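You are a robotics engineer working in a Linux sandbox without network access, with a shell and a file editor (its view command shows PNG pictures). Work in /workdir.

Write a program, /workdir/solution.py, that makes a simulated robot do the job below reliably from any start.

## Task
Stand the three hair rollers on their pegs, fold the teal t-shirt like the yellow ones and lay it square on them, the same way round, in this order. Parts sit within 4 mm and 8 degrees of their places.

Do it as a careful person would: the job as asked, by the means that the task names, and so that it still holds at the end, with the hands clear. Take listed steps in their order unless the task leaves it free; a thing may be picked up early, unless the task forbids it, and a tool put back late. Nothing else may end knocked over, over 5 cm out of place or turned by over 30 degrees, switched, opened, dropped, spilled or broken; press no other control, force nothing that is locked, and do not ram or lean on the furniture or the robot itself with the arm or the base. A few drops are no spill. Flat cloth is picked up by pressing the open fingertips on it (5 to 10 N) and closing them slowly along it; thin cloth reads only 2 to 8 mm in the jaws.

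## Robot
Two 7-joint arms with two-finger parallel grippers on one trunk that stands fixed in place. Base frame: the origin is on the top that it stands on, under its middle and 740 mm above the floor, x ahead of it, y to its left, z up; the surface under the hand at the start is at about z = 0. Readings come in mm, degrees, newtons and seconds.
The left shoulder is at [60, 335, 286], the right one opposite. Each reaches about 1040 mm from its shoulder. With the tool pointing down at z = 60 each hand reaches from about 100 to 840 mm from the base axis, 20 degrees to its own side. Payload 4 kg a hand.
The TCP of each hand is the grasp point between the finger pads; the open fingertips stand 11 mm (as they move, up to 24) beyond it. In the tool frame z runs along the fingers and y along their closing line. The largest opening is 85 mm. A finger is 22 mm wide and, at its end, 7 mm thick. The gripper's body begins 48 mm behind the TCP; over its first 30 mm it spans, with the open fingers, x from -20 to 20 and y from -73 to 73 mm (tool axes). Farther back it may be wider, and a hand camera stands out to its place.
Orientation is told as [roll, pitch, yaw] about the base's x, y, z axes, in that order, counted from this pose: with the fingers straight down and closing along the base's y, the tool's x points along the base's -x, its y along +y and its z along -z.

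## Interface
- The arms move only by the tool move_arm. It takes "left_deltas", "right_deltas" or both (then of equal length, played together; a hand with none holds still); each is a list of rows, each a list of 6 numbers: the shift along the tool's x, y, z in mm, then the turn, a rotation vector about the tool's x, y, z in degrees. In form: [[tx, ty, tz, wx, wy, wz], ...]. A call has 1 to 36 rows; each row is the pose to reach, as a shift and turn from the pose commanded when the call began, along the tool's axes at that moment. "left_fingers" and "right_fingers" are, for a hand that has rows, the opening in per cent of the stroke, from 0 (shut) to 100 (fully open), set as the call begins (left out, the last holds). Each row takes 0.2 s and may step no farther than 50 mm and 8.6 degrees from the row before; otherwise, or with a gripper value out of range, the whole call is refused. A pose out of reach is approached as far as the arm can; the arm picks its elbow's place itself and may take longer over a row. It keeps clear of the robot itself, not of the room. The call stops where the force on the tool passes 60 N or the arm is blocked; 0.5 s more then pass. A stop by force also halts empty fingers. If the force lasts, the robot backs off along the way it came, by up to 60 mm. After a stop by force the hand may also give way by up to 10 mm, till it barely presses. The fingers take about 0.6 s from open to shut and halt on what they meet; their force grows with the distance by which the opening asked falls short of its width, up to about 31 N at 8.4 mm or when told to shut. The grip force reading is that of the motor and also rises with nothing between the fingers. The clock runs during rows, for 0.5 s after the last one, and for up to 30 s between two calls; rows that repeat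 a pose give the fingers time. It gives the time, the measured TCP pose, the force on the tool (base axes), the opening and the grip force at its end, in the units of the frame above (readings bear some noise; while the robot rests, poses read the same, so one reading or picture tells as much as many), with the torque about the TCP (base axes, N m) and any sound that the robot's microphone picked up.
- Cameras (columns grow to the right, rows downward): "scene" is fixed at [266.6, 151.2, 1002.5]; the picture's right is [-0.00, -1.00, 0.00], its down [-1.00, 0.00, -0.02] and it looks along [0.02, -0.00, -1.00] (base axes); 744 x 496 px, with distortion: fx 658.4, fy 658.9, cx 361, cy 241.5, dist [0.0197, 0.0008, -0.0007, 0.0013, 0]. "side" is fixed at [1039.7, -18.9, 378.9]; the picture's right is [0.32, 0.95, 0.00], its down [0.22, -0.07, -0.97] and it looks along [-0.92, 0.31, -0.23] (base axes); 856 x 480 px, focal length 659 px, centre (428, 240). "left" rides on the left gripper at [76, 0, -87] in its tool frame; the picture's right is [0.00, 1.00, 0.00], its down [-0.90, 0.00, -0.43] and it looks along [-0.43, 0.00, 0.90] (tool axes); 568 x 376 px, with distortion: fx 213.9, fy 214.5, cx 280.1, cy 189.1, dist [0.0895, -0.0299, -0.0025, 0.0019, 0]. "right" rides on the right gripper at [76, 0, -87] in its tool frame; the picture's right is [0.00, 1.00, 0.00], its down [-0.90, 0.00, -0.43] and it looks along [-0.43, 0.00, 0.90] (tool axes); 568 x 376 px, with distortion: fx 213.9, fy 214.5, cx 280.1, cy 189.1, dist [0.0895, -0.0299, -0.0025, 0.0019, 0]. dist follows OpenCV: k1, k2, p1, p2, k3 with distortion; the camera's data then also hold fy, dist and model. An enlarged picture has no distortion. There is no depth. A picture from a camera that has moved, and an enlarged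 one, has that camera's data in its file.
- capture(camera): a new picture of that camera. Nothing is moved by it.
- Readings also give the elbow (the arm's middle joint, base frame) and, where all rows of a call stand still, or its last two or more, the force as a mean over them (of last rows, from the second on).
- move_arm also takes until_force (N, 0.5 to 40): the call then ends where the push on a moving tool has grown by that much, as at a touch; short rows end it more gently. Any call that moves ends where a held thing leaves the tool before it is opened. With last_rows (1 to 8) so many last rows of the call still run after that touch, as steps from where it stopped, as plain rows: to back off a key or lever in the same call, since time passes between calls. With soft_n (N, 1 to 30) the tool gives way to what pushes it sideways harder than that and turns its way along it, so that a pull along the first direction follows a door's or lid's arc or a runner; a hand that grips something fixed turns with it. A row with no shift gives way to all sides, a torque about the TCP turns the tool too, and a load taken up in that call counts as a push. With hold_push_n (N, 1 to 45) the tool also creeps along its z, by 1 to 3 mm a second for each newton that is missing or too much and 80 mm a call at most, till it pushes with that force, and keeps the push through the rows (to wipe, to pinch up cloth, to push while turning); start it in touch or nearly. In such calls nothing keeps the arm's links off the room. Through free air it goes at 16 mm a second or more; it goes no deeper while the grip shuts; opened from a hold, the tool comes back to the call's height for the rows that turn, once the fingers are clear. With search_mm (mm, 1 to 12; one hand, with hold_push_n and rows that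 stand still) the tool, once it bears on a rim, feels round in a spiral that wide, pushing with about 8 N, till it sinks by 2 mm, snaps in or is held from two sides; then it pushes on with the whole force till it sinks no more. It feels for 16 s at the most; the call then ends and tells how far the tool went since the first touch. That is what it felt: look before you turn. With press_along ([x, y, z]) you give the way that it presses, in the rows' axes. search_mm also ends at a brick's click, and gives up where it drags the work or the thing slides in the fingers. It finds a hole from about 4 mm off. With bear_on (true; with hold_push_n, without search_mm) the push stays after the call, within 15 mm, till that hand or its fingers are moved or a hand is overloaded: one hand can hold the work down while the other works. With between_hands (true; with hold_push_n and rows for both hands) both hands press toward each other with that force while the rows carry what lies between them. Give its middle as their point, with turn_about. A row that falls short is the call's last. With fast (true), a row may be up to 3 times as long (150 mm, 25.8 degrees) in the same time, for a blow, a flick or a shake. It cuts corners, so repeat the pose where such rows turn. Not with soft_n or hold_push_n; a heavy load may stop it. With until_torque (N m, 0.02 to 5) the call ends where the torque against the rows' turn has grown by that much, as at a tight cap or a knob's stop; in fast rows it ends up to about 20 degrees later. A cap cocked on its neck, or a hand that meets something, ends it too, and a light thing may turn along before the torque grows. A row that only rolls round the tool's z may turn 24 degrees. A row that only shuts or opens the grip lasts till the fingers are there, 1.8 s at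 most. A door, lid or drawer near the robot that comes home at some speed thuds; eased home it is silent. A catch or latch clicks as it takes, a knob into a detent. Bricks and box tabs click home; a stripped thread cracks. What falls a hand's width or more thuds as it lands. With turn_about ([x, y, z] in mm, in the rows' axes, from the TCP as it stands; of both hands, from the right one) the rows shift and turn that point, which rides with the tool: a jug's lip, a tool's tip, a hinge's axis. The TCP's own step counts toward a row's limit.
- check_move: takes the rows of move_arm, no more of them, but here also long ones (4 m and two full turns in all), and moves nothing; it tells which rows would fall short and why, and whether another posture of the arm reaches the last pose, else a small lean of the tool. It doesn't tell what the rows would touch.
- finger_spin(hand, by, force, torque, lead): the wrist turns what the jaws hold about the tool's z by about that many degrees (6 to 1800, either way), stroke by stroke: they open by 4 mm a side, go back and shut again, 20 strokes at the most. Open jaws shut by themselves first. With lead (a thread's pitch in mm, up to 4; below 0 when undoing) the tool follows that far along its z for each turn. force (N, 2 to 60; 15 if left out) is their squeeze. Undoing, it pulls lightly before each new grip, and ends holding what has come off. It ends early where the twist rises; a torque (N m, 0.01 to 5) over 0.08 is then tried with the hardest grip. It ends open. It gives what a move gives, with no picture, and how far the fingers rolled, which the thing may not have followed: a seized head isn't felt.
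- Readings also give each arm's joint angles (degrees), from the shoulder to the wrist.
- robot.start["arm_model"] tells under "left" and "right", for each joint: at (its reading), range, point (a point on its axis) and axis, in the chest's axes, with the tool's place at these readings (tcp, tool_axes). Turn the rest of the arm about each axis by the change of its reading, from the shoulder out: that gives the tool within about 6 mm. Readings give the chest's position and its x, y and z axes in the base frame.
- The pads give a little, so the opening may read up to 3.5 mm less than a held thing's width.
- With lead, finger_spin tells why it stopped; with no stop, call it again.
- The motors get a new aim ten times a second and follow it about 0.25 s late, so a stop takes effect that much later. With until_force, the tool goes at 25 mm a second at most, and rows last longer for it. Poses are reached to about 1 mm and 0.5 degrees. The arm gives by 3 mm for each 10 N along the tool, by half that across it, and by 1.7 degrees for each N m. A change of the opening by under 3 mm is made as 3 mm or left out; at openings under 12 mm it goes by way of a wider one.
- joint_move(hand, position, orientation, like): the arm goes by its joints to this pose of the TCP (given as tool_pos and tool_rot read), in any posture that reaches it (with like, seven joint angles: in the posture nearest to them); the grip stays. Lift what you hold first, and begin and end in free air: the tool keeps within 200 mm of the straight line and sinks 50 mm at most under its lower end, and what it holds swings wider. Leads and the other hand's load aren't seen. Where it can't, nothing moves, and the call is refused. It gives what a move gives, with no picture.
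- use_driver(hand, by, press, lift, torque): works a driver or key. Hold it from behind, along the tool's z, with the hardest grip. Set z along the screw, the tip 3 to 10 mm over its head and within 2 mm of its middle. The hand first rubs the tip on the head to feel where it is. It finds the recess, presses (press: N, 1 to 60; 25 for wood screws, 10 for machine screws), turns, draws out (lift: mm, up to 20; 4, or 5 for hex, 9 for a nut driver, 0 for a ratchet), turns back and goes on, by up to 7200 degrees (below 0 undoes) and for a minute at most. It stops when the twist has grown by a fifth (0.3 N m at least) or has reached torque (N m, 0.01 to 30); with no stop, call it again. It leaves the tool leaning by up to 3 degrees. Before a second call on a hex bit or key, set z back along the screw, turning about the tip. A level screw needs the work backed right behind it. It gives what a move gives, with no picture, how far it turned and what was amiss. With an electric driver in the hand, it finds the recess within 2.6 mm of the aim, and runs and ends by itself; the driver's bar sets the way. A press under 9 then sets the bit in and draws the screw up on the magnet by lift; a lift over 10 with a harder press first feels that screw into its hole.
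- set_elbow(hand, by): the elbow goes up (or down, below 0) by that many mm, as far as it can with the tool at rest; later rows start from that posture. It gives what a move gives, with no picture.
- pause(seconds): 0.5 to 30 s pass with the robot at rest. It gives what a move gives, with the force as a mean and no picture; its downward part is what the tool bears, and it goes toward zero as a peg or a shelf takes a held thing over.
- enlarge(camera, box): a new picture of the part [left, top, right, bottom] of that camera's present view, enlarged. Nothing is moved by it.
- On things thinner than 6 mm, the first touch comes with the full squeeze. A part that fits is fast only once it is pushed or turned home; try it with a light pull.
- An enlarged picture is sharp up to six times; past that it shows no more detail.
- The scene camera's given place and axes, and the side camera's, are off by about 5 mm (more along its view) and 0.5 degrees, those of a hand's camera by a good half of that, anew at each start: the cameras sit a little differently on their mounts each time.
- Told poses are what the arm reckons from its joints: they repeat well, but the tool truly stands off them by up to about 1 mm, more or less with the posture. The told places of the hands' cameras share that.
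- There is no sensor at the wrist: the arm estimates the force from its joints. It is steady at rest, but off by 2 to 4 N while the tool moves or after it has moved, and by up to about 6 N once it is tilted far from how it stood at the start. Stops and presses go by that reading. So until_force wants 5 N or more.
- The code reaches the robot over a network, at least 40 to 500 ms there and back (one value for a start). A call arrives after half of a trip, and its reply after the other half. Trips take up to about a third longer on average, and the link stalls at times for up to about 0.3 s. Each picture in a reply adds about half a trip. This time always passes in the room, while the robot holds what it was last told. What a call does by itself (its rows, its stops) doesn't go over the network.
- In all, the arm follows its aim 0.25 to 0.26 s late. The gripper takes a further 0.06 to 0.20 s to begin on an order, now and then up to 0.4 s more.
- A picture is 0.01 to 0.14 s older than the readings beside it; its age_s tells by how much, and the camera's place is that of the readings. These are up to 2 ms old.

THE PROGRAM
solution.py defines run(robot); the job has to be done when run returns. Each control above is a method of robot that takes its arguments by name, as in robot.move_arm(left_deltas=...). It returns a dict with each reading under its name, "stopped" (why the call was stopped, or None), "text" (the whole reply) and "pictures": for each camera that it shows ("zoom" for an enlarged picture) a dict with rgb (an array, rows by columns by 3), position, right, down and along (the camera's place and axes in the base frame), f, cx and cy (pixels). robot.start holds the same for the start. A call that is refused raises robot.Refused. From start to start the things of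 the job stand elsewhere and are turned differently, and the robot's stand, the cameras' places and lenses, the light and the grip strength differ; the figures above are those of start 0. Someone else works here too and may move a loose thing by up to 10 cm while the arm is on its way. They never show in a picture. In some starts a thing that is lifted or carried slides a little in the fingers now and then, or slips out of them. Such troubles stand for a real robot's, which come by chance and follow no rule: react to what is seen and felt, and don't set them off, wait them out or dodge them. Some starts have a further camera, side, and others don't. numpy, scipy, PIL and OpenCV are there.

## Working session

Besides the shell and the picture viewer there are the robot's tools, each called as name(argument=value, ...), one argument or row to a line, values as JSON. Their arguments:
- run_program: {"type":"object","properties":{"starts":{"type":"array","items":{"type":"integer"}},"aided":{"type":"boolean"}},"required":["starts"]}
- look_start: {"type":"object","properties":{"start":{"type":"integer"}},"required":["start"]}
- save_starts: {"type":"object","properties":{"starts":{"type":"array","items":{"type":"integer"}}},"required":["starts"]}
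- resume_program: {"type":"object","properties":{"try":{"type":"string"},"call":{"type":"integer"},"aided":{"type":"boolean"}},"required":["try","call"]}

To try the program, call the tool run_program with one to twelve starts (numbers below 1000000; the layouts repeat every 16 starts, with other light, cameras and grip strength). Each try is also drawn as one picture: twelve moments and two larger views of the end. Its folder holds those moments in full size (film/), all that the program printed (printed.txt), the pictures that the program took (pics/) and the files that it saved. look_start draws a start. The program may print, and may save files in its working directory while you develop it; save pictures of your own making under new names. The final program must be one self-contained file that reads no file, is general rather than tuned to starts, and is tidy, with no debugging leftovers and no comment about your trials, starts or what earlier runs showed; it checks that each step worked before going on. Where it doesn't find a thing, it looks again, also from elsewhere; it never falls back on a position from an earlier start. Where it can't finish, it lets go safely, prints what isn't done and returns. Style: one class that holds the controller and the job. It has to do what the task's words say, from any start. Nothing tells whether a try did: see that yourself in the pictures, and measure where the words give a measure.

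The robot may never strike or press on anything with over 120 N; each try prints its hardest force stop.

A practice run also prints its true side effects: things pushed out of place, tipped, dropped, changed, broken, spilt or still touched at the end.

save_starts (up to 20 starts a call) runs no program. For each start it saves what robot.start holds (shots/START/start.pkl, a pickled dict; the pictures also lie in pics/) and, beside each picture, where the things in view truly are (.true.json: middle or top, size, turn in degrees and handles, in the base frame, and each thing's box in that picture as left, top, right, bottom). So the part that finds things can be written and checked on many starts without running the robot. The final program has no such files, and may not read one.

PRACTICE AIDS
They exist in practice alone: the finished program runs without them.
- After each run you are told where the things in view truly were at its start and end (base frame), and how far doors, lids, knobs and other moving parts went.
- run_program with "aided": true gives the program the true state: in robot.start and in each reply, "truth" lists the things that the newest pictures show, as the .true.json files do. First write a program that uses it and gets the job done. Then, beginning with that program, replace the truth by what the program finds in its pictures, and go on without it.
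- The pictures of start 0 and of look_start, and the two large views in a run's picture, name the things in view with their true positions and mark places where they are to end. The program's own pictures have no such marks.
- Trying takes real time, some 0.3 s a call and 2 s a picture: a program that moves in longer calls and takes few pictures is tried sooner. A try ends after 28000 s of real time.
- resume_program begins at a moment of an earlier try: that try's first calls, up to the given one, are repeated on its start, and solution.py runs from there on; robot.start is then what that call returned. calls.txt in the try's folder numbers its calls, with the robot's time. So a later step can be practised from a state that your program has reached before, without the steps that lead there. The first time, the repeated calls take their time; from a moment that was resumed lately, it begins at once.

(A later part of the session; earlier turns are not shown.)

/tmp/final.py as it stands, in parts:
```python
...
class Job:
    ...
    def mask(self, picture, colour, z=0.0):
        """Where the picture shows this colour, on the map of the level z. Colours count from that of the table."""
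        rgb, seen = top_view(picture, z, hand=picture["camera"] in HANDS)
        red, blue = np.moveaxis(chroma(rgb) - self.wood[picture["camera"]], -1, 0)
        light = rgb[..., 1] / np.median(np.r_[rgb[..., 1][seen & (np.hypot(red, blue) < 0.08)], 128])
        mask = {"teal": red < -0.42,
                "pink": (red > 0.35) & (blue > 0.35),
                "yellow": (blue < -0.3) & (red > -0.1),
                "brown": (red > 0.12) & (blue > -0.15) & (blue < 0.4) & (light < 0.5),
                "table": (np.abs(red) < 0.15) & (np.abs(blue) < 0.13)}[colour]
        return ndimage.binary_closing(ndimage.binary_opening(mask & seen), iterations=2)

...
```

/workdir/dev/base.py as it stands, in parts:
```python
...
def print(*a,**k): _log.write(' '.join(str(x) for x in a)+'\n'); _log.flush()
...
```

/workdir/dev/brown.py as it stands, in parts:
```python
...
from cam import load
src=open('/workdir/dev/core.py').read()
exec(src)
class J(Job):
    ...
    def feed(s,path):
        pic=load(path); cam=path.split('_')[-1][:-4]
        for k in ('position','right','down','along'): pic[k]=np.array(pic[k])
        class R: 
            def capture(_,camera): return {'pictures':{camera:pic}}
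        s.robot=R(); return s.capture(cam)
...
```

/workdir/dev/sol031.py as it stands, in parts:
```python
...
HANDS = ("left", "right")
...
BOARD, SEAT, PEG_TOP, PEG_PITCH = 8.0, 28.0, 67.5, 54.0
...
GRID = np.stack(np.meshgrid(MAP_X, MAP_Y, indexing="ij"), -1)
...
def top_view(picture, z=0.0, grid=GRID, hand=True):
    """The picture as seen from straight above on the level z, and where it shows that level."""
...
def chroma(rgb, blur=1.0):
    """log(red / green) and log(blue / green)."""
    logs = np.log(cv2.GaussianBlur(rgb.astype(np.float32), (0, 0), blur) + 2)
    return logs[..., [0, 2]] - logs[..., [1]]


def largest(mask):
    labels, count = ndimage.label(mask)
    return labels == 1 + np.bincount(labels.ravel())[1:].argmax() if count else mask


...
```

View /tmp/b.png

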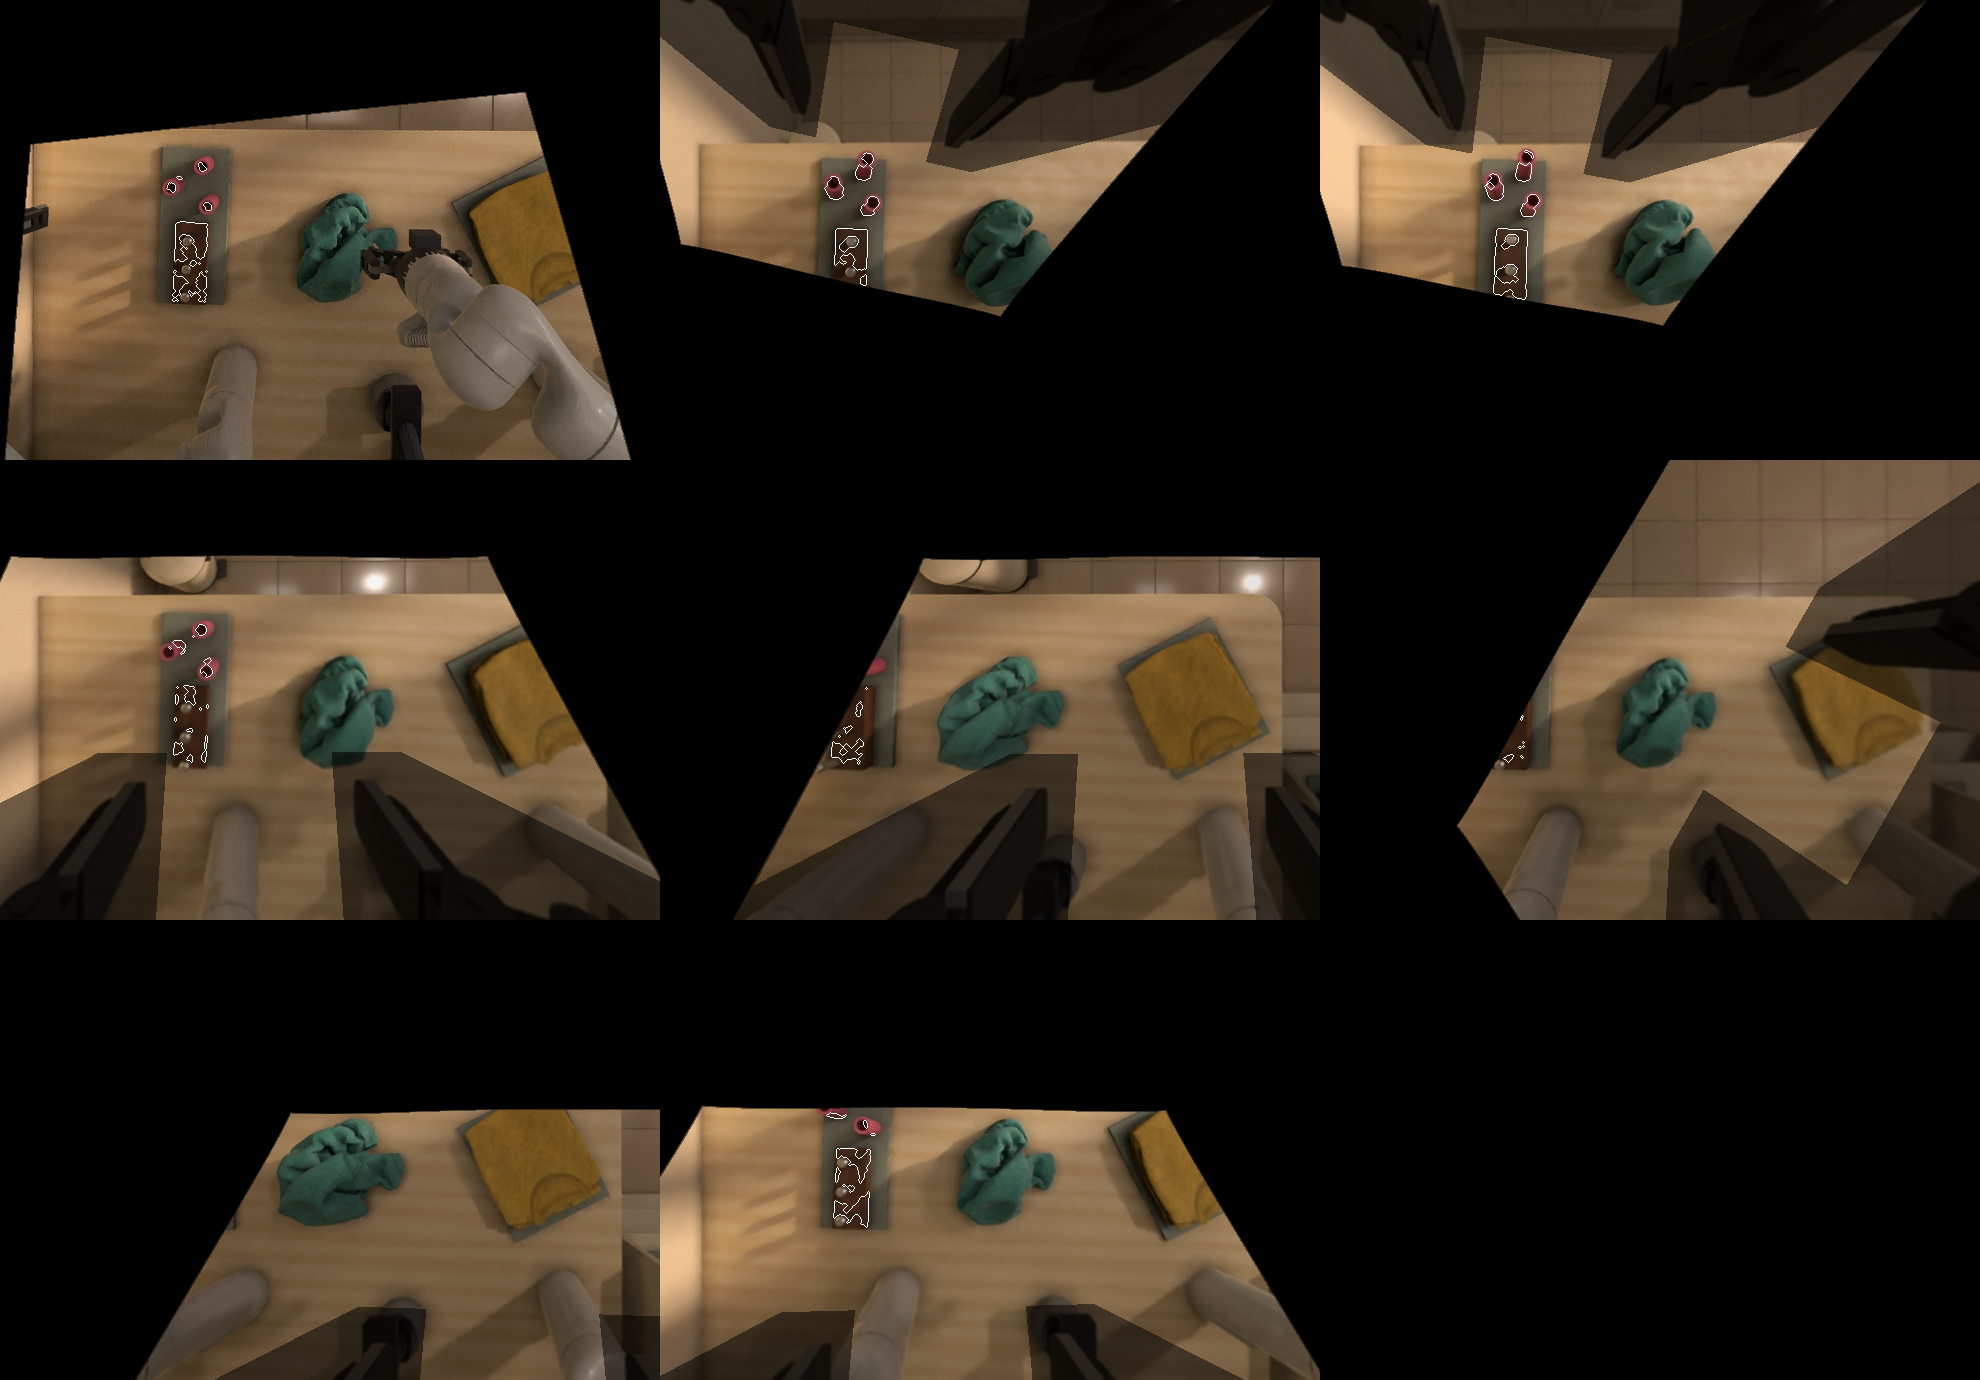

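```bash
cd /workdir && ls shots | wc -l; ls shots/0 shots/0/pics; cat shots/0/pics/000_scene.true.json | head -c 1500; echo; cat > dev/brown2.py <<'EOF'
import sys, glob, os, json
sys.path.insert(0,'/workdir/dev')
from brown import *
def m2(j,pic,bl,rl=0.12):
    rgb,seen=top_view(pic,SEAT,hand=pic['camera'] in HANDS)
    red, blue = np.moveaxis(chroma(rgb) - j.wood[pic["camera"]], -1, 0)
    light = rgb[..., 1] / np.median(np.r_[rgb[..., 1][seen & (np.hypot(red, blue) < 0.08)], 128])
    m=(red > rl) & (blue > bl) & (blue < 0.4) & (light < 0.5)
    return ndimage.binary_closing(ndimage.binary_opening(m & seen), iterations=2), red, blue, light
seen=set()
for p in sorted(glob.glob('runs/*/pics/000_scene.png')+glob.glob('shots/*/pics/000_scene.png')):
    import re
    s=int(re.search(r'(?:start|shots/)(\d+)',p).group(1))
    if s in seen: continue
    seen.add(s)
    j=J(); pic=j.feed(p); out=[]
    for bl in (-0.15,-0.45):
        m,red,blue,light=m2(j,pic,bl)
        lab,n=ndimage.label(m); a=np.bincount(lab.ravel())[1:]*4
        k=np.argsort(-a)[:3]
        out.append([(int(a[i]),GRID[lab==i+1].mean(0).astype(int).tolist()) for i in k if a[i]>2000])
    big=largest(m)
    print(s,s%16,out[0],'|',out[1], np.round([np.percentile(red[big],[5,50]),np.percentile(blue[big],[5,50]),np.percentile(light[big],[50,95])],2).tolist() if big.any() else '')
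EOF
python3 dev/brown2.py | sort -k2,2n -k1,1n | cut -c1-200
```

```text
16
shots/0:
pics
start.pkl

shots/0/pics:
000_left.json
000_left.png
000_left.true.json
000_right.json
000_right.png
000_right.true.json
000_scene.json
000_scene.png
000_scene.true.json
000_side.json
000_side.png
000_side.true.json
{"time_s": 0.0, "things": [{"name": "roller stand", "centre": [284.0, 369.0, 39.0], "size": [70.0, 165.0, 62.0], "yaw": 103.0, "tilt": 0, "foot_top_z": [8.0, 70.0], "box": [178, 183, 250, 302]}, {"name": "hair roller", "centre": [413.0, 363.0, 39.0], "size": [30.0, 28.0, 62.0], "yaw": 103.0, "tilt": 0, "foot_top_z": [8.0, 70.0], "box": [200, 140, 230, 168]}, {"name": "hair roller", "centre": [429.0, 440.0, 39.0], "size": [30.0, 28.0, 62.0], "yaw": 103.0, "tilt": 0, "foot_top_z": [8.0, 70.0], "box": [144, 128, 179, 157]}, {"name": "hair roller", "centre": [484.0, 393.0, 39.0], "size": [30.0, 28.0, 62.0], "yaw": 103.0, "tilt": 0, "foot_top_z": [8.0, 70.0], "box": [178, 89, 210, 120]}, {"name": "teal t-shirt", "centre": [335.0, 81.0, 35.0], "corners": [[432.0, 79.0, 34.0], [318.0, 204.0, 5.0], [221.0, 111.0, 3.0], [387.0, -4.0, 61.0]], "top_z": 104.0, "own_corners": [[360.0, 21.0, 1.0], [313.0, 72.0, 1.0], [347.0, 187.0, 2.0], [375.0, 105.0, 1.0]], "lies_open": 0.17, "neck": [356.0, 96.0, 78.0], "box": [325, 140, 471, 285]}, {"name": "roller board", "centre": [354.0, 386.0, 4.0], "size": [140.0, 320.0, 8.0], "yaw": 103.0, "tilt": 0, "foot_top_z": [0.0, 8.0], "box": [136, 83, 275, 310]}, {"name": "folded yellow t-shirt", "centre": [375.0, -175.0, 39.0], "size": [215.0, 244.0, 21.0], "yaw": 73.0, "tilt": 0, "foot_top_z": [29.0, 49.0], "box": [521, 109, 665, 272]}, {"name": "folded yellow t-shirt", "centre": [365.0, -175.0, 18.0], "size": [215.0, 244.0, 21.0], "yaw": 70.0, "tilt":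 
0 0 [(8528, [281, 364])] | [(8588, [281, 364])] [[0.13, 0.17], [-0.1, -0.03], [0.3, 0.34]]
16 0 [(9208, [288, 367])] | [(9416, [287, 368])] [[0.14, 0.21], [-0.13, -0.05], [0.31, 0.35]]
32 0 [(8628, [272, 366])] | [(8892, [271, 366])] [[0.13, 0.21], [-0.14, -0.06], [0.27, 0.34]]
48 0 [(7632, [286, 355])] | [(9416, [291, 358])] [[0.15, 0.26], [-0.21, -0.1], [0.31, 0.41]]
64 0 [(8804, [279, 360])] | [(9304, [279, 361])] [[0.14, 0.2], [-0.15, -0.05], [0.29, 0.34]]
80 0 [(9060, [274, 356])] | [(9204, [274, 357])] [[0.14, 0.21], [-0.11, -0.05], [0.31, 0.36]]
1 1 [(8088, [258, 388])] | [(9316, [251, 390])] [[0.14, 0.21], [-0.18, -0.08], [0.29, 0.34]]
17 1 [(8708, [257, 386])] | [(9512, [255, 387])] [[0.14, 0.2], [-0.17, -0.06], [0.3, 0.35]]
33 1 [(8332, [257, 394])] | [(9796, [254, 396])] [[0.13, 0.21], [-0.23, -0.08], [0.27, 0.35]]
49 1 [(6616, [250, 375])] | [(9604, [251, 384])] [[0.14, 0.21], [-0.2, -0.11], [0.26, 0.34]]
81 1 [(7880, [255, 369])] | [(8824, [253, 370])] [[0.14, 0.21], [-0.19, -0.08], [0.27, 0.34]]
209 1 [(8384, [263, 386])] | [(10164, [260, 388])] [[0.15, 0.22], [-0.21, -0.1], [0.28, 0.36]]
2 2 [(9060, [242, 370])] | [(9080, [242, 370])] [[0.14, 0.21], [-0.1, -0.05], [0.29, 0.34]]
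18 2 [(8632, [233, 370])] | [(8716, [233, 370])] [[0.13, 0.19], [-0.1, -0.02], [0.31, 0.35]]
34 2 [(7568, [236, 375])] | [(8012, [235, 375])] [[0.13, 0.19], [-0.17, -0.07], [0.28, 0.34]]
66 2 [(7652, [242, 371])] | [(9568, [237, 373])] [[0.15, 0.23], [-0.2, -0.11], [0.26, 0.3]]
82 2 [(8740, [229, 374])] | [(8740, [229, 374])] [[0.13, 0.18], [-0.07, -0.02], [0.3, 0.35]]
98 2 [(7808, [244, 377])] | [(9184, [243, 379])] [[0.15, 0.23], [-0.21, -0.09], [0.28, 0.35]]
3 3 [(9608, [301, 418])] | [(9720, [301, 418])] [[0.14, 0.2], [-0.13, -0.06], [0.29, 0.34]]
19 3 [(9752, [294, 422])] | [(10020, [293, 423])] [[0.15, 0.22], [-0.13, -0.06], [0.3, 0.35]]
35 3 [(8648, [302, 412])] | [(9664, [299, 413])] [[0.15, 0.22], [-0.17, -0.1], [0.3, 0.35]]
51 3 [(8352, [290, 411])] | [(8432, [290, 411])] [[0.13, 0.19], [-0.13, -0.04], [0.3, 0.35]]
83 3 [(8244, [290, 407])] | [(8964, [290, 408])] [[0.13, 0.21], [-0.16, -0.07], [0.31, 0.38]]
211 3 [(9560, [292, 419])] | [(9572, [291, 419])] [[0.14, 0.2], [-0.12, -0.04], [0.27, 0.34]]
4 4 [(8544, [263, 438])] | [(9604, [259, 440])] [[0.15, 0.22], [-0.17, -0.1], [0.28, 0.33]]
20 4 [(7644, [259, 440])] | [(9740, [251, 444])] [[0.15, 0.21], [-0.23, -0.11], [0.25, 0.32]]
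36 4 [(7160, [264, 439])] | [(9724, [252, 441])] [[0.15, 0.23], [-0.22, -0.12], [0.25, 0.32]]
52 4 [(8412, [243, 441])] | [(8416, [243, 441])] [[0.13, 0.18], [-0.08, -0.02], [0.32, 0.37]]
84 4 [(8584, [257, 433])] | [(9772, [252, 435])] [[0.15, 0.23], [-0.18, -0.08], [0.3, 0.35]]
100 4 [] | [(9628, [261, 443])] [[0.16, 0.28], [-0.24, -0.15], [0.26, 0.4]]
5 5 [(8228, [246, 433])] | [(9944, [241, 437])] [[0.14, 0.21], [-0.24, -0.08], [0.26, 0.33]]
21 5 [(8048, [248, 421])] | [(9592, [241, 423])] [[0.15, 0.21], [-0.21, -0.08], [0.26, 0.33]]
37 5 [(9456, [258, 443])] | [(9632, [257, 444])] [[0.14, 0.21], [-0.14, -0.07], [0.29, 0.35]]
53 5 [(9356, [240, 420])] | [(9660, [239, 421])] [[0.15, 0.21], [-0.13, -0.05], [0.26, 0.34]]
69 5 [(6324, [251, 428])] | [(9612, [238, 437])] [[0.15, 0.22], [-0.24, -0.11], [0.25, 0.33]]
101 5 [(7736, [257, 428])] | [(9812, [249, 432])] [[0.15, 0.23], [-0.21, -0.11], [0.26, 0.32]]
213 5 [(8896, [248, 433])] | [(9420, [245, 435])] [[0.15, 0.21], [-0.15, -0.08], [0.28, 0.34]]
6 6 [(9000, [258, 429])] | [(9000, [258, 429])] [[0.13, 0.2], [-0.08, -0.02], [0.3, 0.36]]
22 6 [(3540, [259, 440])] | [(3736, [259, 440])] [[0.12, 0.14], [-0.19, 0.02], [0.31, 0.39]]
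38 6 [(7876, [249, 415])] | [(8316, [248, 416])] [[0.14, 0.2], [-0.15, -0.08], [0.28, 0.32]]
70 6 [(8372, [257, 423])] | [(8784, [257, 424])] [[0.15, 0.2], [-0.15, -0.06], [0.28, 0.33]]
214 6 [(8444, [248, 416])] | [(9328, [248, 418])] [[0.14, 0.21], [-0.18, -0.09], [0.29, 0.34]]
7 7 [(8960, [286, 373])] | [(9440, [285, 373])] [[0.14, 0.21], [-0.16, -0.06], [0.28, 0.36]]
23 7 [(8268, [279, 369])] | [(9048, [275, 370])] [[0.14, 0.19], [-0.17, -0.06], [0.28, 0.33]]
39 7 [(8884, [279, 384])] | [(9772, [277, 385])] [[0.16, 0.23], [-0.18, -0.08], [0.27, 0.32]]
55 7 [(8848, [282, 374])] | [(9620, [278, 375])] [[0.15, 0.22], [-0.16, -0.08], [0.28, 0.33]]
71 7 [(8108, [273, 381])] | [(9100, [271, 383])] [[0.13, 0.2], [-0.19, -0.07], [0.28, 0.33]]
87 7 [(8228, [277, 379])] | [(8644, [278, 380])] [[0.13, 0.19], [-0.14, -0.05], [0.31, 0.35]]
8 8 [(8232, [245, -150])] | [(8704, [248, -151])] [[0.14, 0.2], [-0.15, -0.06], [0.29, 0.34]]
24 8 [(8132, [241, -174])] | [(8216, [241, -175])] [[0.12, 0.16], [-0.1, 0.03], [0.32, 0.37]]
40 8 [(8184, [223, -154])] | [(9052, [229, -155])] [[0.14, 0.2], [-0.17, -0.07], [0.27, 0.32]]
56 8 [(7988, [241, -153])] | [(9484, [247, -154])] [[0.15, 0.23], [-0.22, -0.09], [0.26, 0.32]]
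72 8 [(8920, [241, -157])] | [(9028, [241, -157])] [[0.13, 0.17], [-0.12, 0.0], [0.32, 0.36]]
88 8 [(6244, [231, -151])] | [(9412, [241, -152])] [[0.14, 0.22], [-0.27, -0.11], [0.28, 0.36]]
104 8 [(8136, [228, -152])] | [(9312, [236, -153])] [[0.14, 0.22], [-0.2, -0.08], [0.29, 0.34]]
120 8 [(7900, [228, -150])] | [(9356, [237, -151])] [[0.14, 0.21], [-0.21, -0.09], [0.28, 0.34]]
136 8 [(7852, [244, -158])] | [(8024, [246, -159])] [[0.12, 0.16], [-0.11, 0.01], [0.34, 0.39]]
152 8 [(8912, [230, -157])] | [(9436, [234, -158])] [[0.14, 0.2], [-0.15, -0.07], [0.3, 0.36]]
168 8 [(8580, [241, -158])] | [(8912, [243, -159])] [[0.14, 0.2], [-0.14, -0.06], [0.27, 0.32]]
184 8 [(8876, [241, -157])] | [(10124, [247, -159])] [[0.15, 0.22], [-0.18, -0.09], [0.29, 0.36]]
200 8 [(7740, [234, -151])] | [(9276, [242, -153])] [[0.14, 0.21], [-0.2, -0.08], [0.28, 0.34]]
216 8 [(8240, [244, -139])] | [(9796, [253, -139])] [[0.15, 0.22], [-0.2, -0.1], [0.28, 0.36]]
9 9 [(8992, [241, 379])] | [(9880, [239, 381])] [[0.13, 0.21], [-0.17, -0.09], [0.29, 0.37]]
25 9 [(8528, [248, 390])] | [(9152, [248, 391])] [[0.14, 0.19], [-0.16, -0.06], [0.28, 0.33]]
41 9 [(9516, [231, 379])] | [(9516, [231, 379])] [[0.14, 0.2], [-0.1, -0.05], [0.27, 0.34]]
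57 9 [(8492, [249, 383])] | [(9428, [247, 384])] [[0.15, 0.21], [-0.19, -0.07], [0.26, 0.33]]
73 9 [(9252, [234, 383])] | [(9252, [234, 383])] [[0.14, 0.21], [-0.11, -0.06], [0.27, 0.33]]
105 9 [(8480, [248, 379])] | [(8872, [248, 379])] [[0.14, 0.2], [-0.14, -0.04], [0.29, 0.33]]
201 9 [(8480, [238, 387])] | [(8536, [238, 387])] [[0.13, 0.18], [-0.08, -0.01], [0.32, 0.36]]
10 10 [(9732, [296, 405])] | [(9948, [295, 405])] [[0.15, 0.22], [-0.13, -0.06], [0.29, 0.34]]
58 10 [(8196, [297, 406])] | [(8412, [297, 406])] [[0.13, 0.18], [-0.12, -0.06], [0.28, 0.33]]
90 10 [(8852, [296, 403])] | [(9216, [294, 404])] [[0.14, 0.21], [-0.15, -0.07], [0.28, 0.33]]
202 10 [(8604, [294, 410])] | [(9292, [292, 411])] [[0.14, 0.2], [-0.17, -0.05], [0.3, 0.35]]
11 11 [(9048, [240, 380])] | [(9792, [238, 381])] [[0.15, 0.21], [-0.16, -0.05], [0.28, 0.33]]
27 11 [(8464, [241, 368])] | [(9212, [238, 369])] [[0.14, 0.19], [-0.17, -0.06], [0.27, 0.34]]
75 11 [(8956, [243, 378])] | [(9796, [242, 379])] [[0.14, 0.22], [-0.17, -0.09], [0.27, 0.37]]
107 11 [(8536, [240, 379])] | [(8552, [240, 380])] [[0.13, 0.17], [-0.09, -0.02], [0.3, 0.35]]
12 12 [(9016, [244, 407])] | [(9132, [244, 407])] [[0.13, 0.19], [-0.1, -0.04], [0.28, 0.34]]
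92 12 [(8392, [242, 404])] | [(9780, [239, 406])] [[0.16, 0.23], [-0.22, -0.07], [0.25, 0.32]]
108 12 [(7988, [231, 411])] | [(9436, [231, 415])] [[0.14, 0.21], [-0.22, -0.09], [0.27, 0.34]]
13 13 [(8608, [291, 392])] | [(9340, [289, 393])] [[0.13, 0.21], [-0.17, -0.07], [0.31, 0.36]]
29 13 [(9176, [298, 392])] | [(9536, [297, 392])] [[0.14, 0.21], [-0.14, -0.07], [0.29, 0.34]]
45 13 [(9644, [294, 394])] | [(9756, [293, 394])] [[0.15, 0.21], [-0.11, -0.05], [0.28, 0.34]]
61 13 [(8144, [292, 401])] | [(9880, [285, 403])] [[0.14, 0.23], [-0.19, -0.11], [0.28, 0.33]]
77 13 [(8228, [301, 404])] | [(9564, [295, 405])] [[0.14, 0.2], [-0.21, -0.06], [0.26, 0.31]]
93 13 [(2152, [255, 390])] | [(9888, [292, 407])] [[0.17, 0.28], [-0.23, -0.15], [0.28, 0.36]]
205 13 [(7884, [292, 407])] | [(9332, [287, 408])] [[0.14, 0.2], [-0.19, -0.08], [0.27, 0.33]]
14 14 [(8552, [245, 386])] | [(9980, [241, 388])] [[0.14, 0.22], [-0.19, -0.09], [0.27, 0.34]]
62 14 [(8404, [236, 394])] | [(9796, [232, 396])] [[0.14, 0.21], [-0.22, -0.09], [0.27, 0.35]]
78 14 [(8932, [228, 401])] | [(9820, [225, 402])] [[0.14, 0.21], [-0.16, -0.08], [0.28, 0.35]]
94 14 [(9088, [233, 393])] | [(9660, [232, 394])] [[0.14, 0.21], [-0.16, -0.08], [0.28, 0.35]]
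110 14 [(8540, [236, 400])] | [(9452, [233, 400])] [[0.15, 0.2], [-0.19, -0.06], [0.26, 0.33]]
206 14 [(7328, [224, 375])] | [(9788, [226, 381])] [[0.14, 0.22], [-0.24, -0.09], [0.29, 0.35]]
15 15 [(8800, [289, 411])] | [(9512, [286, 412])] [[0.15, 0.22], [-0.16, -0.07], [0.28, 0.34]]
31 15 [(7392, [288, 413])] | [(10788, [280, 418])] [[0.15, 0.26], [-0.27, -0.11], [0.28, 0.38]]
47 15 [(9256, [289, 418])] | [(9296, [289, 418])] [[0.14, 0.2], [-0.11, -0.05], [0.31, 0.37]]
79 15 [(9796, [290, 408])] | [(9812, [290, 408])] [[0.15, 0.21], [-0.1, -0.05], [0.3, 0.35]]
207 15 [(3836, [338, 417]), (2012, [249, 415])] | [(9828, [293, 417])] [[0.17, 0.26], [-0.22, -0.13], [0.33, 0.41]]
```

```bash
cd /workdir && sed -i 's/for bl in (-0.15,-0.45):/for rl in (0.08,0.04):/; s/m2(j,pic,bl)$/m2(j,pic,-0.45,rl)/' dev/brown2.py && python3 dev/brown2.py | sort -k2,2n -k1,1n | cut -d'[' -f1-9 | awk '{n=gsub(/\(/,"("); if (n!=2 || $0 ~ /\(([0-7][0-9][0-9][0-9]|1[2-9][0-9][0-9][0-9]),/) print}' | cut -c1-200; python3 dev/brown2.py | grep '^22 '
```

```text
69 5 [(10100, [237, 437])] | [(10480, [238, 437]), (2744, [-39, 4])] [[0.09, 0.21], [-0.23, -0.1], 
22 6 [(8948, [236, 428])] | [(10196, [236, 426]), (2008, [-48, 23])] [[0.06, 0.12], [-0.12, 0.03], 
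136 8 [(9272, [243, -158])] | [(10016, [242, -158]), (2476, [119, -484])] [[0.07, 0.15], [-0.1, 0.01], 
200 8 [(9920, [242, -153])] | [(10424, [242, -153]), (2276, [-70, -248])] [[0.08, 0.2], [-0.19, -0.07], 
11 11 [(10252, [237, 380])] | [(10724, [238, 381]), (3236, [372, -144])] [[0.08, 0.2], [-0.16, -0.05], 
92 12 [(10288, [238, 405])] | [(10720, [239, 406]), (2192, [-38, -2])] [[0.09, 0.23], [-0.21, -0.06], 
93 13 [(10272, [291, 407])] | [(10608, [291, 407]), (2496, [560, 521])] [[0.1, 0.27], [-0.22, -0.15], 
31 15 [(11372, [280, 418])] | [(11768, [279, 419]), (2072, [553, 19])] [[0.09, 0.25], [-0.27, -0.11], 
22 6 [(8948, [236, 428])] | [(10196, [236, 426]), (2008, [-48, 23])] [[0.06, 0.12], [-0.12, 0.03], [0.33, 0.41]]
```

```bash
cd /workdir && python3 - <<'EOF'
import re
p='dev/core.py'; s=open(p).read()
s=s.replace('''"brown": (red > 0.12) & (blue > -0.15) & (blue < 0.4) & (light < 0.5),
                "table": (np.abs(red) < 0.15) & (np.abs(blue) < 0.13)}[colour]''','''"brown": (red > 0.08) & (blue > -0.45) & (blue < 0.4) & (light < 0.5)}[colour]''')
open(p,'w').write(s)
EOF
grep -n '"table"' dev/{core,rollers,cloth,fold}.py; for d in runs/028_* runs/031_*; do echo $d; grep -hE '^(strip|final)' $d/log.txt | cut -c1-170; done; cat dev/var.py; cat dev/final.py
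```

```text
runs/028_start152
strip [413.6, -67.2, 91.0] 180.68 477.73 6.5 4.0 5.3
final [[-117.8, -143.0], [87.3, 97.9]] [[-108.3, -140.9], [81.2, 87.0]] 32.04 10.96 -0.03
runs/028_start168
strip [417.6, -65.1, 91.0] 178.65 468.67 7.93 7.0 5.23
final [[-112.4, -134.6], [104.9, 106.9]] [[-104.2, -126.8], [96.5, 97.9]] 21.06 8.93 0.37
runs/028_start80
strip [109.7, 67.5, 8.0] 178.37 462.3 5.98 3.0 2.21
final [[-108.8, -122.6], [93.0, 115.0]] [[-101.5, -114.8], [92.2, 113.4]] 13.79 7.84 4.25
runs/028_start81
runs/028_start82
strip [108.7, 66.3, 8.0] 183.35 465.9 5.85 3.5 4.08
final [[-116.0, -126.1], [103.7, 115.1]] [[-111.7, -119.3], [95.5, 113.1]] 10.5 8.22 4.46
runs/028_start83
strip [109.5, 64.7, 8.0] 179.81 465.12 6.57 3.5 4.57
final [[-107.5, -156.9], [70.3, 98.5]] [[-94.4, -145.9], [66.0, 91.8]] 40.04 13.1 0.39
runs/028_start84
strip [106.4, 69.9, 7.0] 181.22 461.93 4.6 1.5 3.89
final [[-110.4, -120.8], [110.6, 113.3]] [[-106.0, -115.4], [103.7, 111.5]] 8.99 6.83 3.96
runs/028_start87
strip [109.3, 68.5, 7.0] 180.56 467.03 4.91 0.5 4.47
final [[-106.7, -126.3], [95.6, 114.6]] [[-99.6, -116.2], [93.8, 113.8]] 12.17 10.09 4.98
runs/028_start90
runs/028_start92
strip [116.7, 69.4, 7.0] 178.26 454.83 3.84 1.0 3.17
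final [[-114.3, -128.8], [112.3, 115.3]] [[-106.8, -121.4], [106.0, 113.6]] 14.65 7.52 5.44
runs/028_start93
strip [105.0, 65.2, 7.0] 185.32 465.98 7.01 3.0 3.51
final [[-124.4, -129.5], [111.6, 108.7]] [[-110.7, -124.5], [99.6, 100.0]] 23.98 13.7 4.71
runs/028_start94
runs/031_start184
strip [415.7, -65.2, 91.0] 180.55 468.42 5.94 4.5 5.34
final [[-119.9, -118.5], [109.5, 121.8]] [[-108.6, -111.6], [103.9, 117.5]] 17.39 11.34 5.21 0.0
runs/031_start200
strip [415.0, -64.0, 90.0] 177.08 472.92 9.0 4.5 4.99
final [[-101.6, -123.4], [118.4, 120.4]] [[-95.9, -117.9], [111.3, 114.8]] 12.44 7.1 3.25 0.0
runs/031_start201
strip [110.8, 70.7, 7.0] 176.81 469.57 6.8 1.0 3.61
final [[-115.8, -125.3], [117.2, 113.8]] [[-110.9, -118.3], [108.8, 110.9]] 21.06 8.39 2.32 0.0
runs/031_start202
strip [112.5, 67.1, 7.0] 182.65 462.97 6.8 9.0 3.88
final [[-111.1, -111.4], [152.8, 49.8]] [[-105.1, -104.6], [144.6, 44.5]] 76.81 8.15 1.64 12892.0
runs/031_start205
strip [116.7, 63.1, 9.0] 179.88 458.39 7.5 2.0 4.39
final [[-122.3, -126.0], [96.6, 115.9]] [[-115.6, -117.8], [93.7, 114.2]] 16.25 8.22 3.16 0.0
runs/031_start206
strip [110.9, 63.0, 9.0] 178.19 464.36 4.23 9.0 4.33
runs/031_start207
runs/031_start209
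strip [112.1, 69.4, 8.0] 176.0 460.49 7.09 4.0 3.08
final [[-117.9, -126.2], [107.5, 118.8]] [[-108.9, -118.1], [103.5, 116.0]] 13.35 9.02 5.07 0.0
runs/031_start211
strip [110.3, 68.5, 7.0] 180.08 460.09 4.52 5.5 3.52
final [[-106.6, -120.1], [118.6, 121.8]] [[-100.9, -111.3], [110.1, 120.2]] 13.15 8.81 4.21 0.0
runs/031_start213
strip [106.3, 67.0, 8.0] 180.76 467.91 4.72 0.0 3.46
final [[-124.9, -120.3], [97.4, 112.5]] [[-117.2, -116.1], [94.2, 110.8]] 18.89 7.7 4.83 0.0
runs/031_start214
strip [107.9, 69.5, 7.0] 179.03 466.27 5.19 2.5 3.06
final [[-112.2, -124.9], [119.9, 115.7]] [[-104.2, -116.5], [112.0, 114.2]] 20.09 8.4 5.7 0.0
runs/031_start216
strip [416.0, -76.0, 90.0] 187.5 466.67 10.0 11.5 3.72
final [[-108.4, -122.7], [119.9, 117.2]] [[-105.0, -114.9], [115.5, 113.4]] 16.33 7.89 4.22 0.0
import sys,glob,pickle,cv2,numpy as np,re,json
sys.path.insert(0,'/workdir/dev')
from core import *
def pile_of(s):
    best=None
    for f in glob.glob(f'/workdir/shots/{s%16}/pics/*.true.json'):
        for x in json.load(open(f))['things']:
            if 'yellow' in x['name'] and x['centre'][2]>35: best=x
    return np.array([*best['centre'][:2],best['yaw']%180-90]) if best else np.array([186,540,197.])
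ims=[]
for pat in sys.argv[1:]:
  for d in sorted(glob.glob(f'/workdir/runs/{pat}*/end.pkl')):
    s=int(re.findall(r'start(\d+)',d)[0]); p=pickle.load(open(d,'rb')); fr=pile_of(s)
    V=open(d[:-7]+'log.txt').readline().strip()[8:].replace("'",'').replace(': ','')[:60] if 'VARIANT' in open(d[:-7]+'log.txt').readline() else ''
    st=np.arange(170,-170,-1.0)
    rgb,seen=top_view(p,66,place(fr,*np.meshgrid(st,st)),hand=False)
    c=chroma(rgb); m=ndimage.binary_fill_holes(largest((c[...,0]<-0.2)&seen))
    u=st[np.nonzero(m)[1]]; v=st[np.nonzero(m)[0]]
    print(d.split('/')[-2],V,'u',np.percentile(u,[0,2,98,100]).round(),'v',np.percentile(v,[0,2,98,100]).round(),'fill %.2f'%(m.sum()/np.ptp(u)/np.ptp(v)),'w',[int(np.ptp(u[abs(v-a)<3])) if (abs(v-a)<3).any() else 0 for a in (95,50,0,-50,-80)])
    im=rgb[...,::-1].astype(np.float32)
    im=np.ascontiguousarray(np.clip(im*135/np.percentile(im[...,1][m],80),0,255).astype(np.uint8))
    cv2.rectangle(im,(170-107,170-122),(170+107,170+122),(0,0,255),1); cv2.line(im,(170,300),(170,320),(0,0,255),1)
    cv2.putText(im,d.split('/')[-2].replace('start','')+' '+V,(3,14),0,0.42,(255,0,0),1); ims.append(im)
n=min(4,len(ims))
while len(ims)%n: ims.append(ims[0]*0)
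cv2.imwrite('/tmp/b.png',np.vstack([np.hstack(ims[i:i+n]) for i in range(0,len(ims),n)]))
import sys,glob,pickle,cv2,numpy as np,re,json
sys.path.insert(0,'/workdir/dev')
from core import *
def pile_of(s):
    best=None
    for f in glob.glob(f'/workdir/shots/{s%16}/pics/*.true.json'):
        t=json.load(open(f))
        for x in (t if isinstance(t,list) else t.get('things',t)):
            if 'yellow' in x['name'] and x['centre'][2]>35: best=x
    return np.array([*best['centre'][:2],best['yaw']-90]) if best else np.array([186,540,197.])
ims=[]
for d in sorted(glob.glob(f'/workdir/runs/{sys.argv[1]}_start*/end.pkl'),key=lambda d:int(re.findall(r'start(\d+)',d)[0])):
    s=re.findall(r'start(\d+)',d)[0]
    if len(sys.argv)>2 and s not in sys.argv[2].split(','): continue
    p=pickle.load(open(d,'rb')); fr=pile_of(int(s))
    if abs(fr[2])>90 and int(s)%16!=8: fr[2]-=180
    st=np.arange(170,-170,-1.0)
    rgb,seen=top_view(p,68,place(fr,*np.meshgrid(st,st)),hand=False)
    c=chroma(rgb); m=ndimage.binary_fill_holes(largest((c[...,0]<-0.2)&seen))
    u=st[np.nonzero(m)[1]]; v=st[np.nonzero(m)[0]]
    print(s,'u',np.percentile(u,[0,2,98,100]).round(),'v',np.percentile(v,[0,2,98,100]).round(),'fill %.2f'%(m.sum()/np.ptp(u)/np.ptp(v)))
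    im=rgb[...,::-1].astype(np.float32)
    im=np.ascontiguousarray(np.clip(im*135/np.percentile(im[...,1][m],80),0,255).astype(np.uint8))
    cv2.rectangle(im,(170-107,170-122),(170+107,170+122),(0,0,255),1); cv2.line(im,(170,300),(170,320),(0,0,255),1)
    cv2.putText(im,'s'+s,(3,14),0,0.5,(255,255,255),1); ims.append(im)
while len(ims)%4: ims.append(ims[0]*0)
cv2.imwrite('/tmp/b.png',np.vstack([np.hstack(ims[i:i+4]) for i in range(0,len(ims),4)]))
```

```bash
cd /workdir && grep -n -B16 -A3 '^final' runs/031_start202/log.txt | cut -c1-230; echo; grep -n -B16 -A1 '^final' runs/031_start200/log.txt | cut -c1-230; cat dev/brief.py
```

```text
222-pile [380.3, -222.8, -11.0] 200.18 223.25
223-view 10 
224-#174 move n=5 t=301.3 dt=3.6 real=7 L 347,168,50 F-2,1,1 w50.4 E284,345 J-2,33,-29,134,24,11,38 R 360,25,53 F-1,1,-1 w50.4 E212,-118 J56,38,18,111,-40,32,-90 
225-#175 move n=2 t=303.1 dt=1.8 real=16 L 348,167,27 F-2,1,3 w50.8 E306,325 J2,36,-23,135,26,6,36 R 360,25,27 F0,0,2 w50.4 E229,-111 J54,41,15,111,-43,28,-87 
226-#176 move n=3 t=304.8 dt=1.7 real=24 L 348,167,30 F-0,-0,6 w6.5 E301,326 J2,35,-23,135,26,6,36 R 360,24,30 F-1,2,2 w6.5 E229,-113 J53,41,15,111,-43,29,-87 
227-#177 move n=10 t=307.3 dt=2.5 real=39 L 344,170,318 F-1,1,-2 w6.1 E66,348 J-43,3,-62,104,-10,71,66 R 361,22,320 F-0,2,-2 w6.1 E119,-221 J64,17,29,87,-19,73,-115 
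228-#178 move n=4 t=309.5 dt=2.2 real=26 L 303,21,338 F-1,1,-0 w6.1 E145,353 J-9,13,-66,96,5,69,34 R 297,-129,340 F-0,2,-0 w6.1 E58,-346 J60,-2,32,104,-12,77,-117 
229-#179 move n=7 t=312.2 dt=2.7 real=29 L 261,-133,319 F-2,-0,-1 w6.1 E244,242 J28,30,-58,80,23,72,14 R 233,-279,321 F-1,1,0 w6.1 E72,-330 J42,1,50,111,-13,95,-90 
230-#180 capture side
231-#181 move n=15 t=315.9 dt=3.7 real=49 L 500,-169,88 F-1,0,0 w6.5 E413,151 J28,71,-49,41,29,80,43 R 471,-317,87 F-1,1,0 w6.1 E384,-240 J17,52,43,88,-38,84,-61 
232-#182 capture side
233-#183 move n=4 t=317.9 dt=2.0 real=26 L 519,-156,177 F-1,-2,-2 w43.9 E399,148 J29,67,-49,30,27,93,47 R 506,-339,170 F-1,3,-3 w43.9 E374,-265 J13,49,44,75,-35,97,-66 
234-#184 move n=4 t=319.4 dt=1.5 real=16 L 397,-122,253 F-4,-17,1 w43.9 E317,247 J20,40,-54,76,27,67,27 R 361,-333,251 F3,16,-2 w43.6 E115,-299 J37,8,57,114,-20,69,-71 
235-#185 move n=11 t=322.8 dt=3.4 real=38 L 447,490,400 F-2,1,-1 w44.3 E154,368 J-18,14,6,74,-2,92,24 R 360,-222,381 F-2,0,-2 w85.0 E67,-332 J39,0,20,93,0,87,-19 
236-#186 capture right
237-#187 enlarge right
238:final [[-111.1, -111.4], [152.8, 49.8]] [[-105.1, -104.6], [144.6, 44.5]] 76.81 8.15 1.64 12892.0
239-#188 capture side
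240-TRUE False None
241-#189 move n=2 t=324.8 dt=2.0 real=2 L 448,490,400 F-2,1,-1 w85.3 E155,367 J-18,14,6,73,-2,92,24 R 360,-222,380 F-0,-2,0 w85.0 E98,-307 J38,6,21,88,-2,94,-17 

250-pile [191.7, 535.9, 196.0] 198.51 223.17
251-view 13 
252-#202 move n=7 t=402.5 dt=3.0 real=4 L 487,177,51 F-1,2,2 w50.5 E329,185 J29,46,20,92,-20,58,-1 R 340,178,51 F2,-0,-1 w50.5 E226,-55 J60,50,-12,82,28,48,-86 
253-#203 move n=2 t=403.5 dt=1.0 real=6 L 488,178,26 F-3,2,1 w50.5 E342,182 J29,49,19,92,-21,55,0 R 341,178,27 F1,-1,3 w50.5 E228,-45 J60,52,-11,83,28,44,-87 
254-#204 move n=3 t=405.5 dt=2.0 real=26 L 487,177,30 F-0,2,2 w5.5 E339,183 J29,48,19,92,-21,55,0 R 341,179,31 F2,0,3 w8.1 E229,-47 J60,52,-11,82,28,45,-87 
255-#205 move n=10 t=409.9 dt=4.4 real=85 L 490,177,320 F-2,2,1 w4.3 E268,303 J9,30,-15,66,3,96,-23 R 340,178,319 F1,-2,-0 w7.2 E194,-124 J58,36,-18,57,21,86,-74 
256-#206 move n=8 t=412.2 dt=2.3 real=54 L 412,440,339 F-1,1,-0 w4.3 E163,374 J-20,15,3,84,-7,92,-30 R 323,319,340 F1,-1,-1 w6.7 E222,-78 J58,46,-30,39,24,80,-23 
257-#207 move n=11 t=415.1 dt=2.9 real=47 L 296,652,320 F-2,2,-1 w4.1 E154,430 J-44,19,23,84,-15,88,-39 R 342,510,319 F1,0,0 w6.4 E232,-24 J62,57,-35,38,41,42,20 
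258-#208 capture side
259-#209 move n=15 t=419.7 dt=4.6 real=72 L 68,578,88 F0,1,-1 w4.1 E21,532 J-99,29,24,134,-46,49,54 R 113,436,89 F0,2,0 w6.4 E240,36 J65,76,-49,31,19,68,28 
260-#210 capture side
261-#211 move n=4 t=422.2 dt=2.5 real=27 L 25,584,169 F-1,3,-1 w43.5 E27,464 J-101,19,28,124,-31,65,42 R 153,409,166 F0,2,0 w44.4 E264,8 J60,70,-52,32,20,75,27 
262-#212 move n=4 t=424.7 dt=2.5 real=3 L 156,649,251 F-4,0,-0 w44.1 E131,427 J-51,16,36,103,-14,76,-16 R 225,430,250 F1,0,-0 w44.4 E213,-8 J66,59,-40,34,33,70,21 
263-#213 move n=13 t=429.0 dt=4.3 real=4 L 172,536,380 F-1,2,-1 w85.3 E11,266 J-56,-11,4,103,1,88,61 R 361,-300,379 F0,-0,-2 w44.4 E102,-316 J26,6,24,88,-2,96,-3 
264-#214 capture left
265-#215 enlarge left
266:final [[-101.6, -123.4], [118.4, 120.4]] [[-95.9, -117.9], [111.3, 114.8]] 12.44 7.1 3.25 0.0
267-#216 capture side
import sys,glob,re
for d in sorted(glob.glob(f'/workdir/runs/{sys.argv[1]}_start*'),key=lambda d:int(re.findall(r'start(\d+)',d)[0])):
    s=re.findall(r'start(\d+)',d)[0]
    if len(sys.argv)>2 and s not in sys.argv[2].split(','): continue
    out=[]; t=0; v=0; on=False
    for l in open(d+'/log.txt'):
        l=l.strip()
        m=re.search(r' t=([\d.]+)',l)
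        if m: t=float(m[1])
        if l.startswith('view'): v=int(l.split()[1])
        if l.startswith('#'):
            if 'out of reach' in l and 'set_' not in l: out.append('REACH'+l.split()[0])
            elif 'stopped' in l and 'as much as was asked' not in l: out.append('STOP'+l.split()[0])
            elif 'join' in l[:12]: out.append('reset')
            if 'heard' in l or 'sound' in l: out.append('SOUND'+l.split()[0])
            continue
        if re.match('stand|loose|camera|pegs|depth|view|grips|pile|collar',l): continue
        if l.startswith('ends'): w=l.split(); l='v%d %.1f/%.1f/%.0f'%(v+1,*map(float,w[-3:]))
        if l.startswith('trailing'): l='v%d tr %.1f/%.1f'%(v,*map(float,l.split()[1:3]))
        if l.startswith('strip'): w=l.split(); l='v%d STRIP w%.0f l%.0f cr%.0f off%.0f fr%.1f'%(v+1,*map(float,w[-5:]))
        if l.startswith('END'): l='END t=%.0f'%t
        if l.startswith('TRUE'): l=l[:10]
        if l.startswith('final'): l='final misfit %s out %s fr %s'%tuple(l.split()[-3:])
        if l.startswith('span'): l='%.0f'%float(l.split()[1])
        if l.startswith('FRONT'): l=l[6:].replace(' ','')
        if l.startswith('HELD'): l=l[5:].replace('?','').replace(' ','')
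        if l.startswith('LOST') or l.startswith('FAILED'): l+=' t=%.0f'%t
        out.append(l[:90])
    print('s%s(L%d)'%(s,int(s)%16),'|'.join(out))
```

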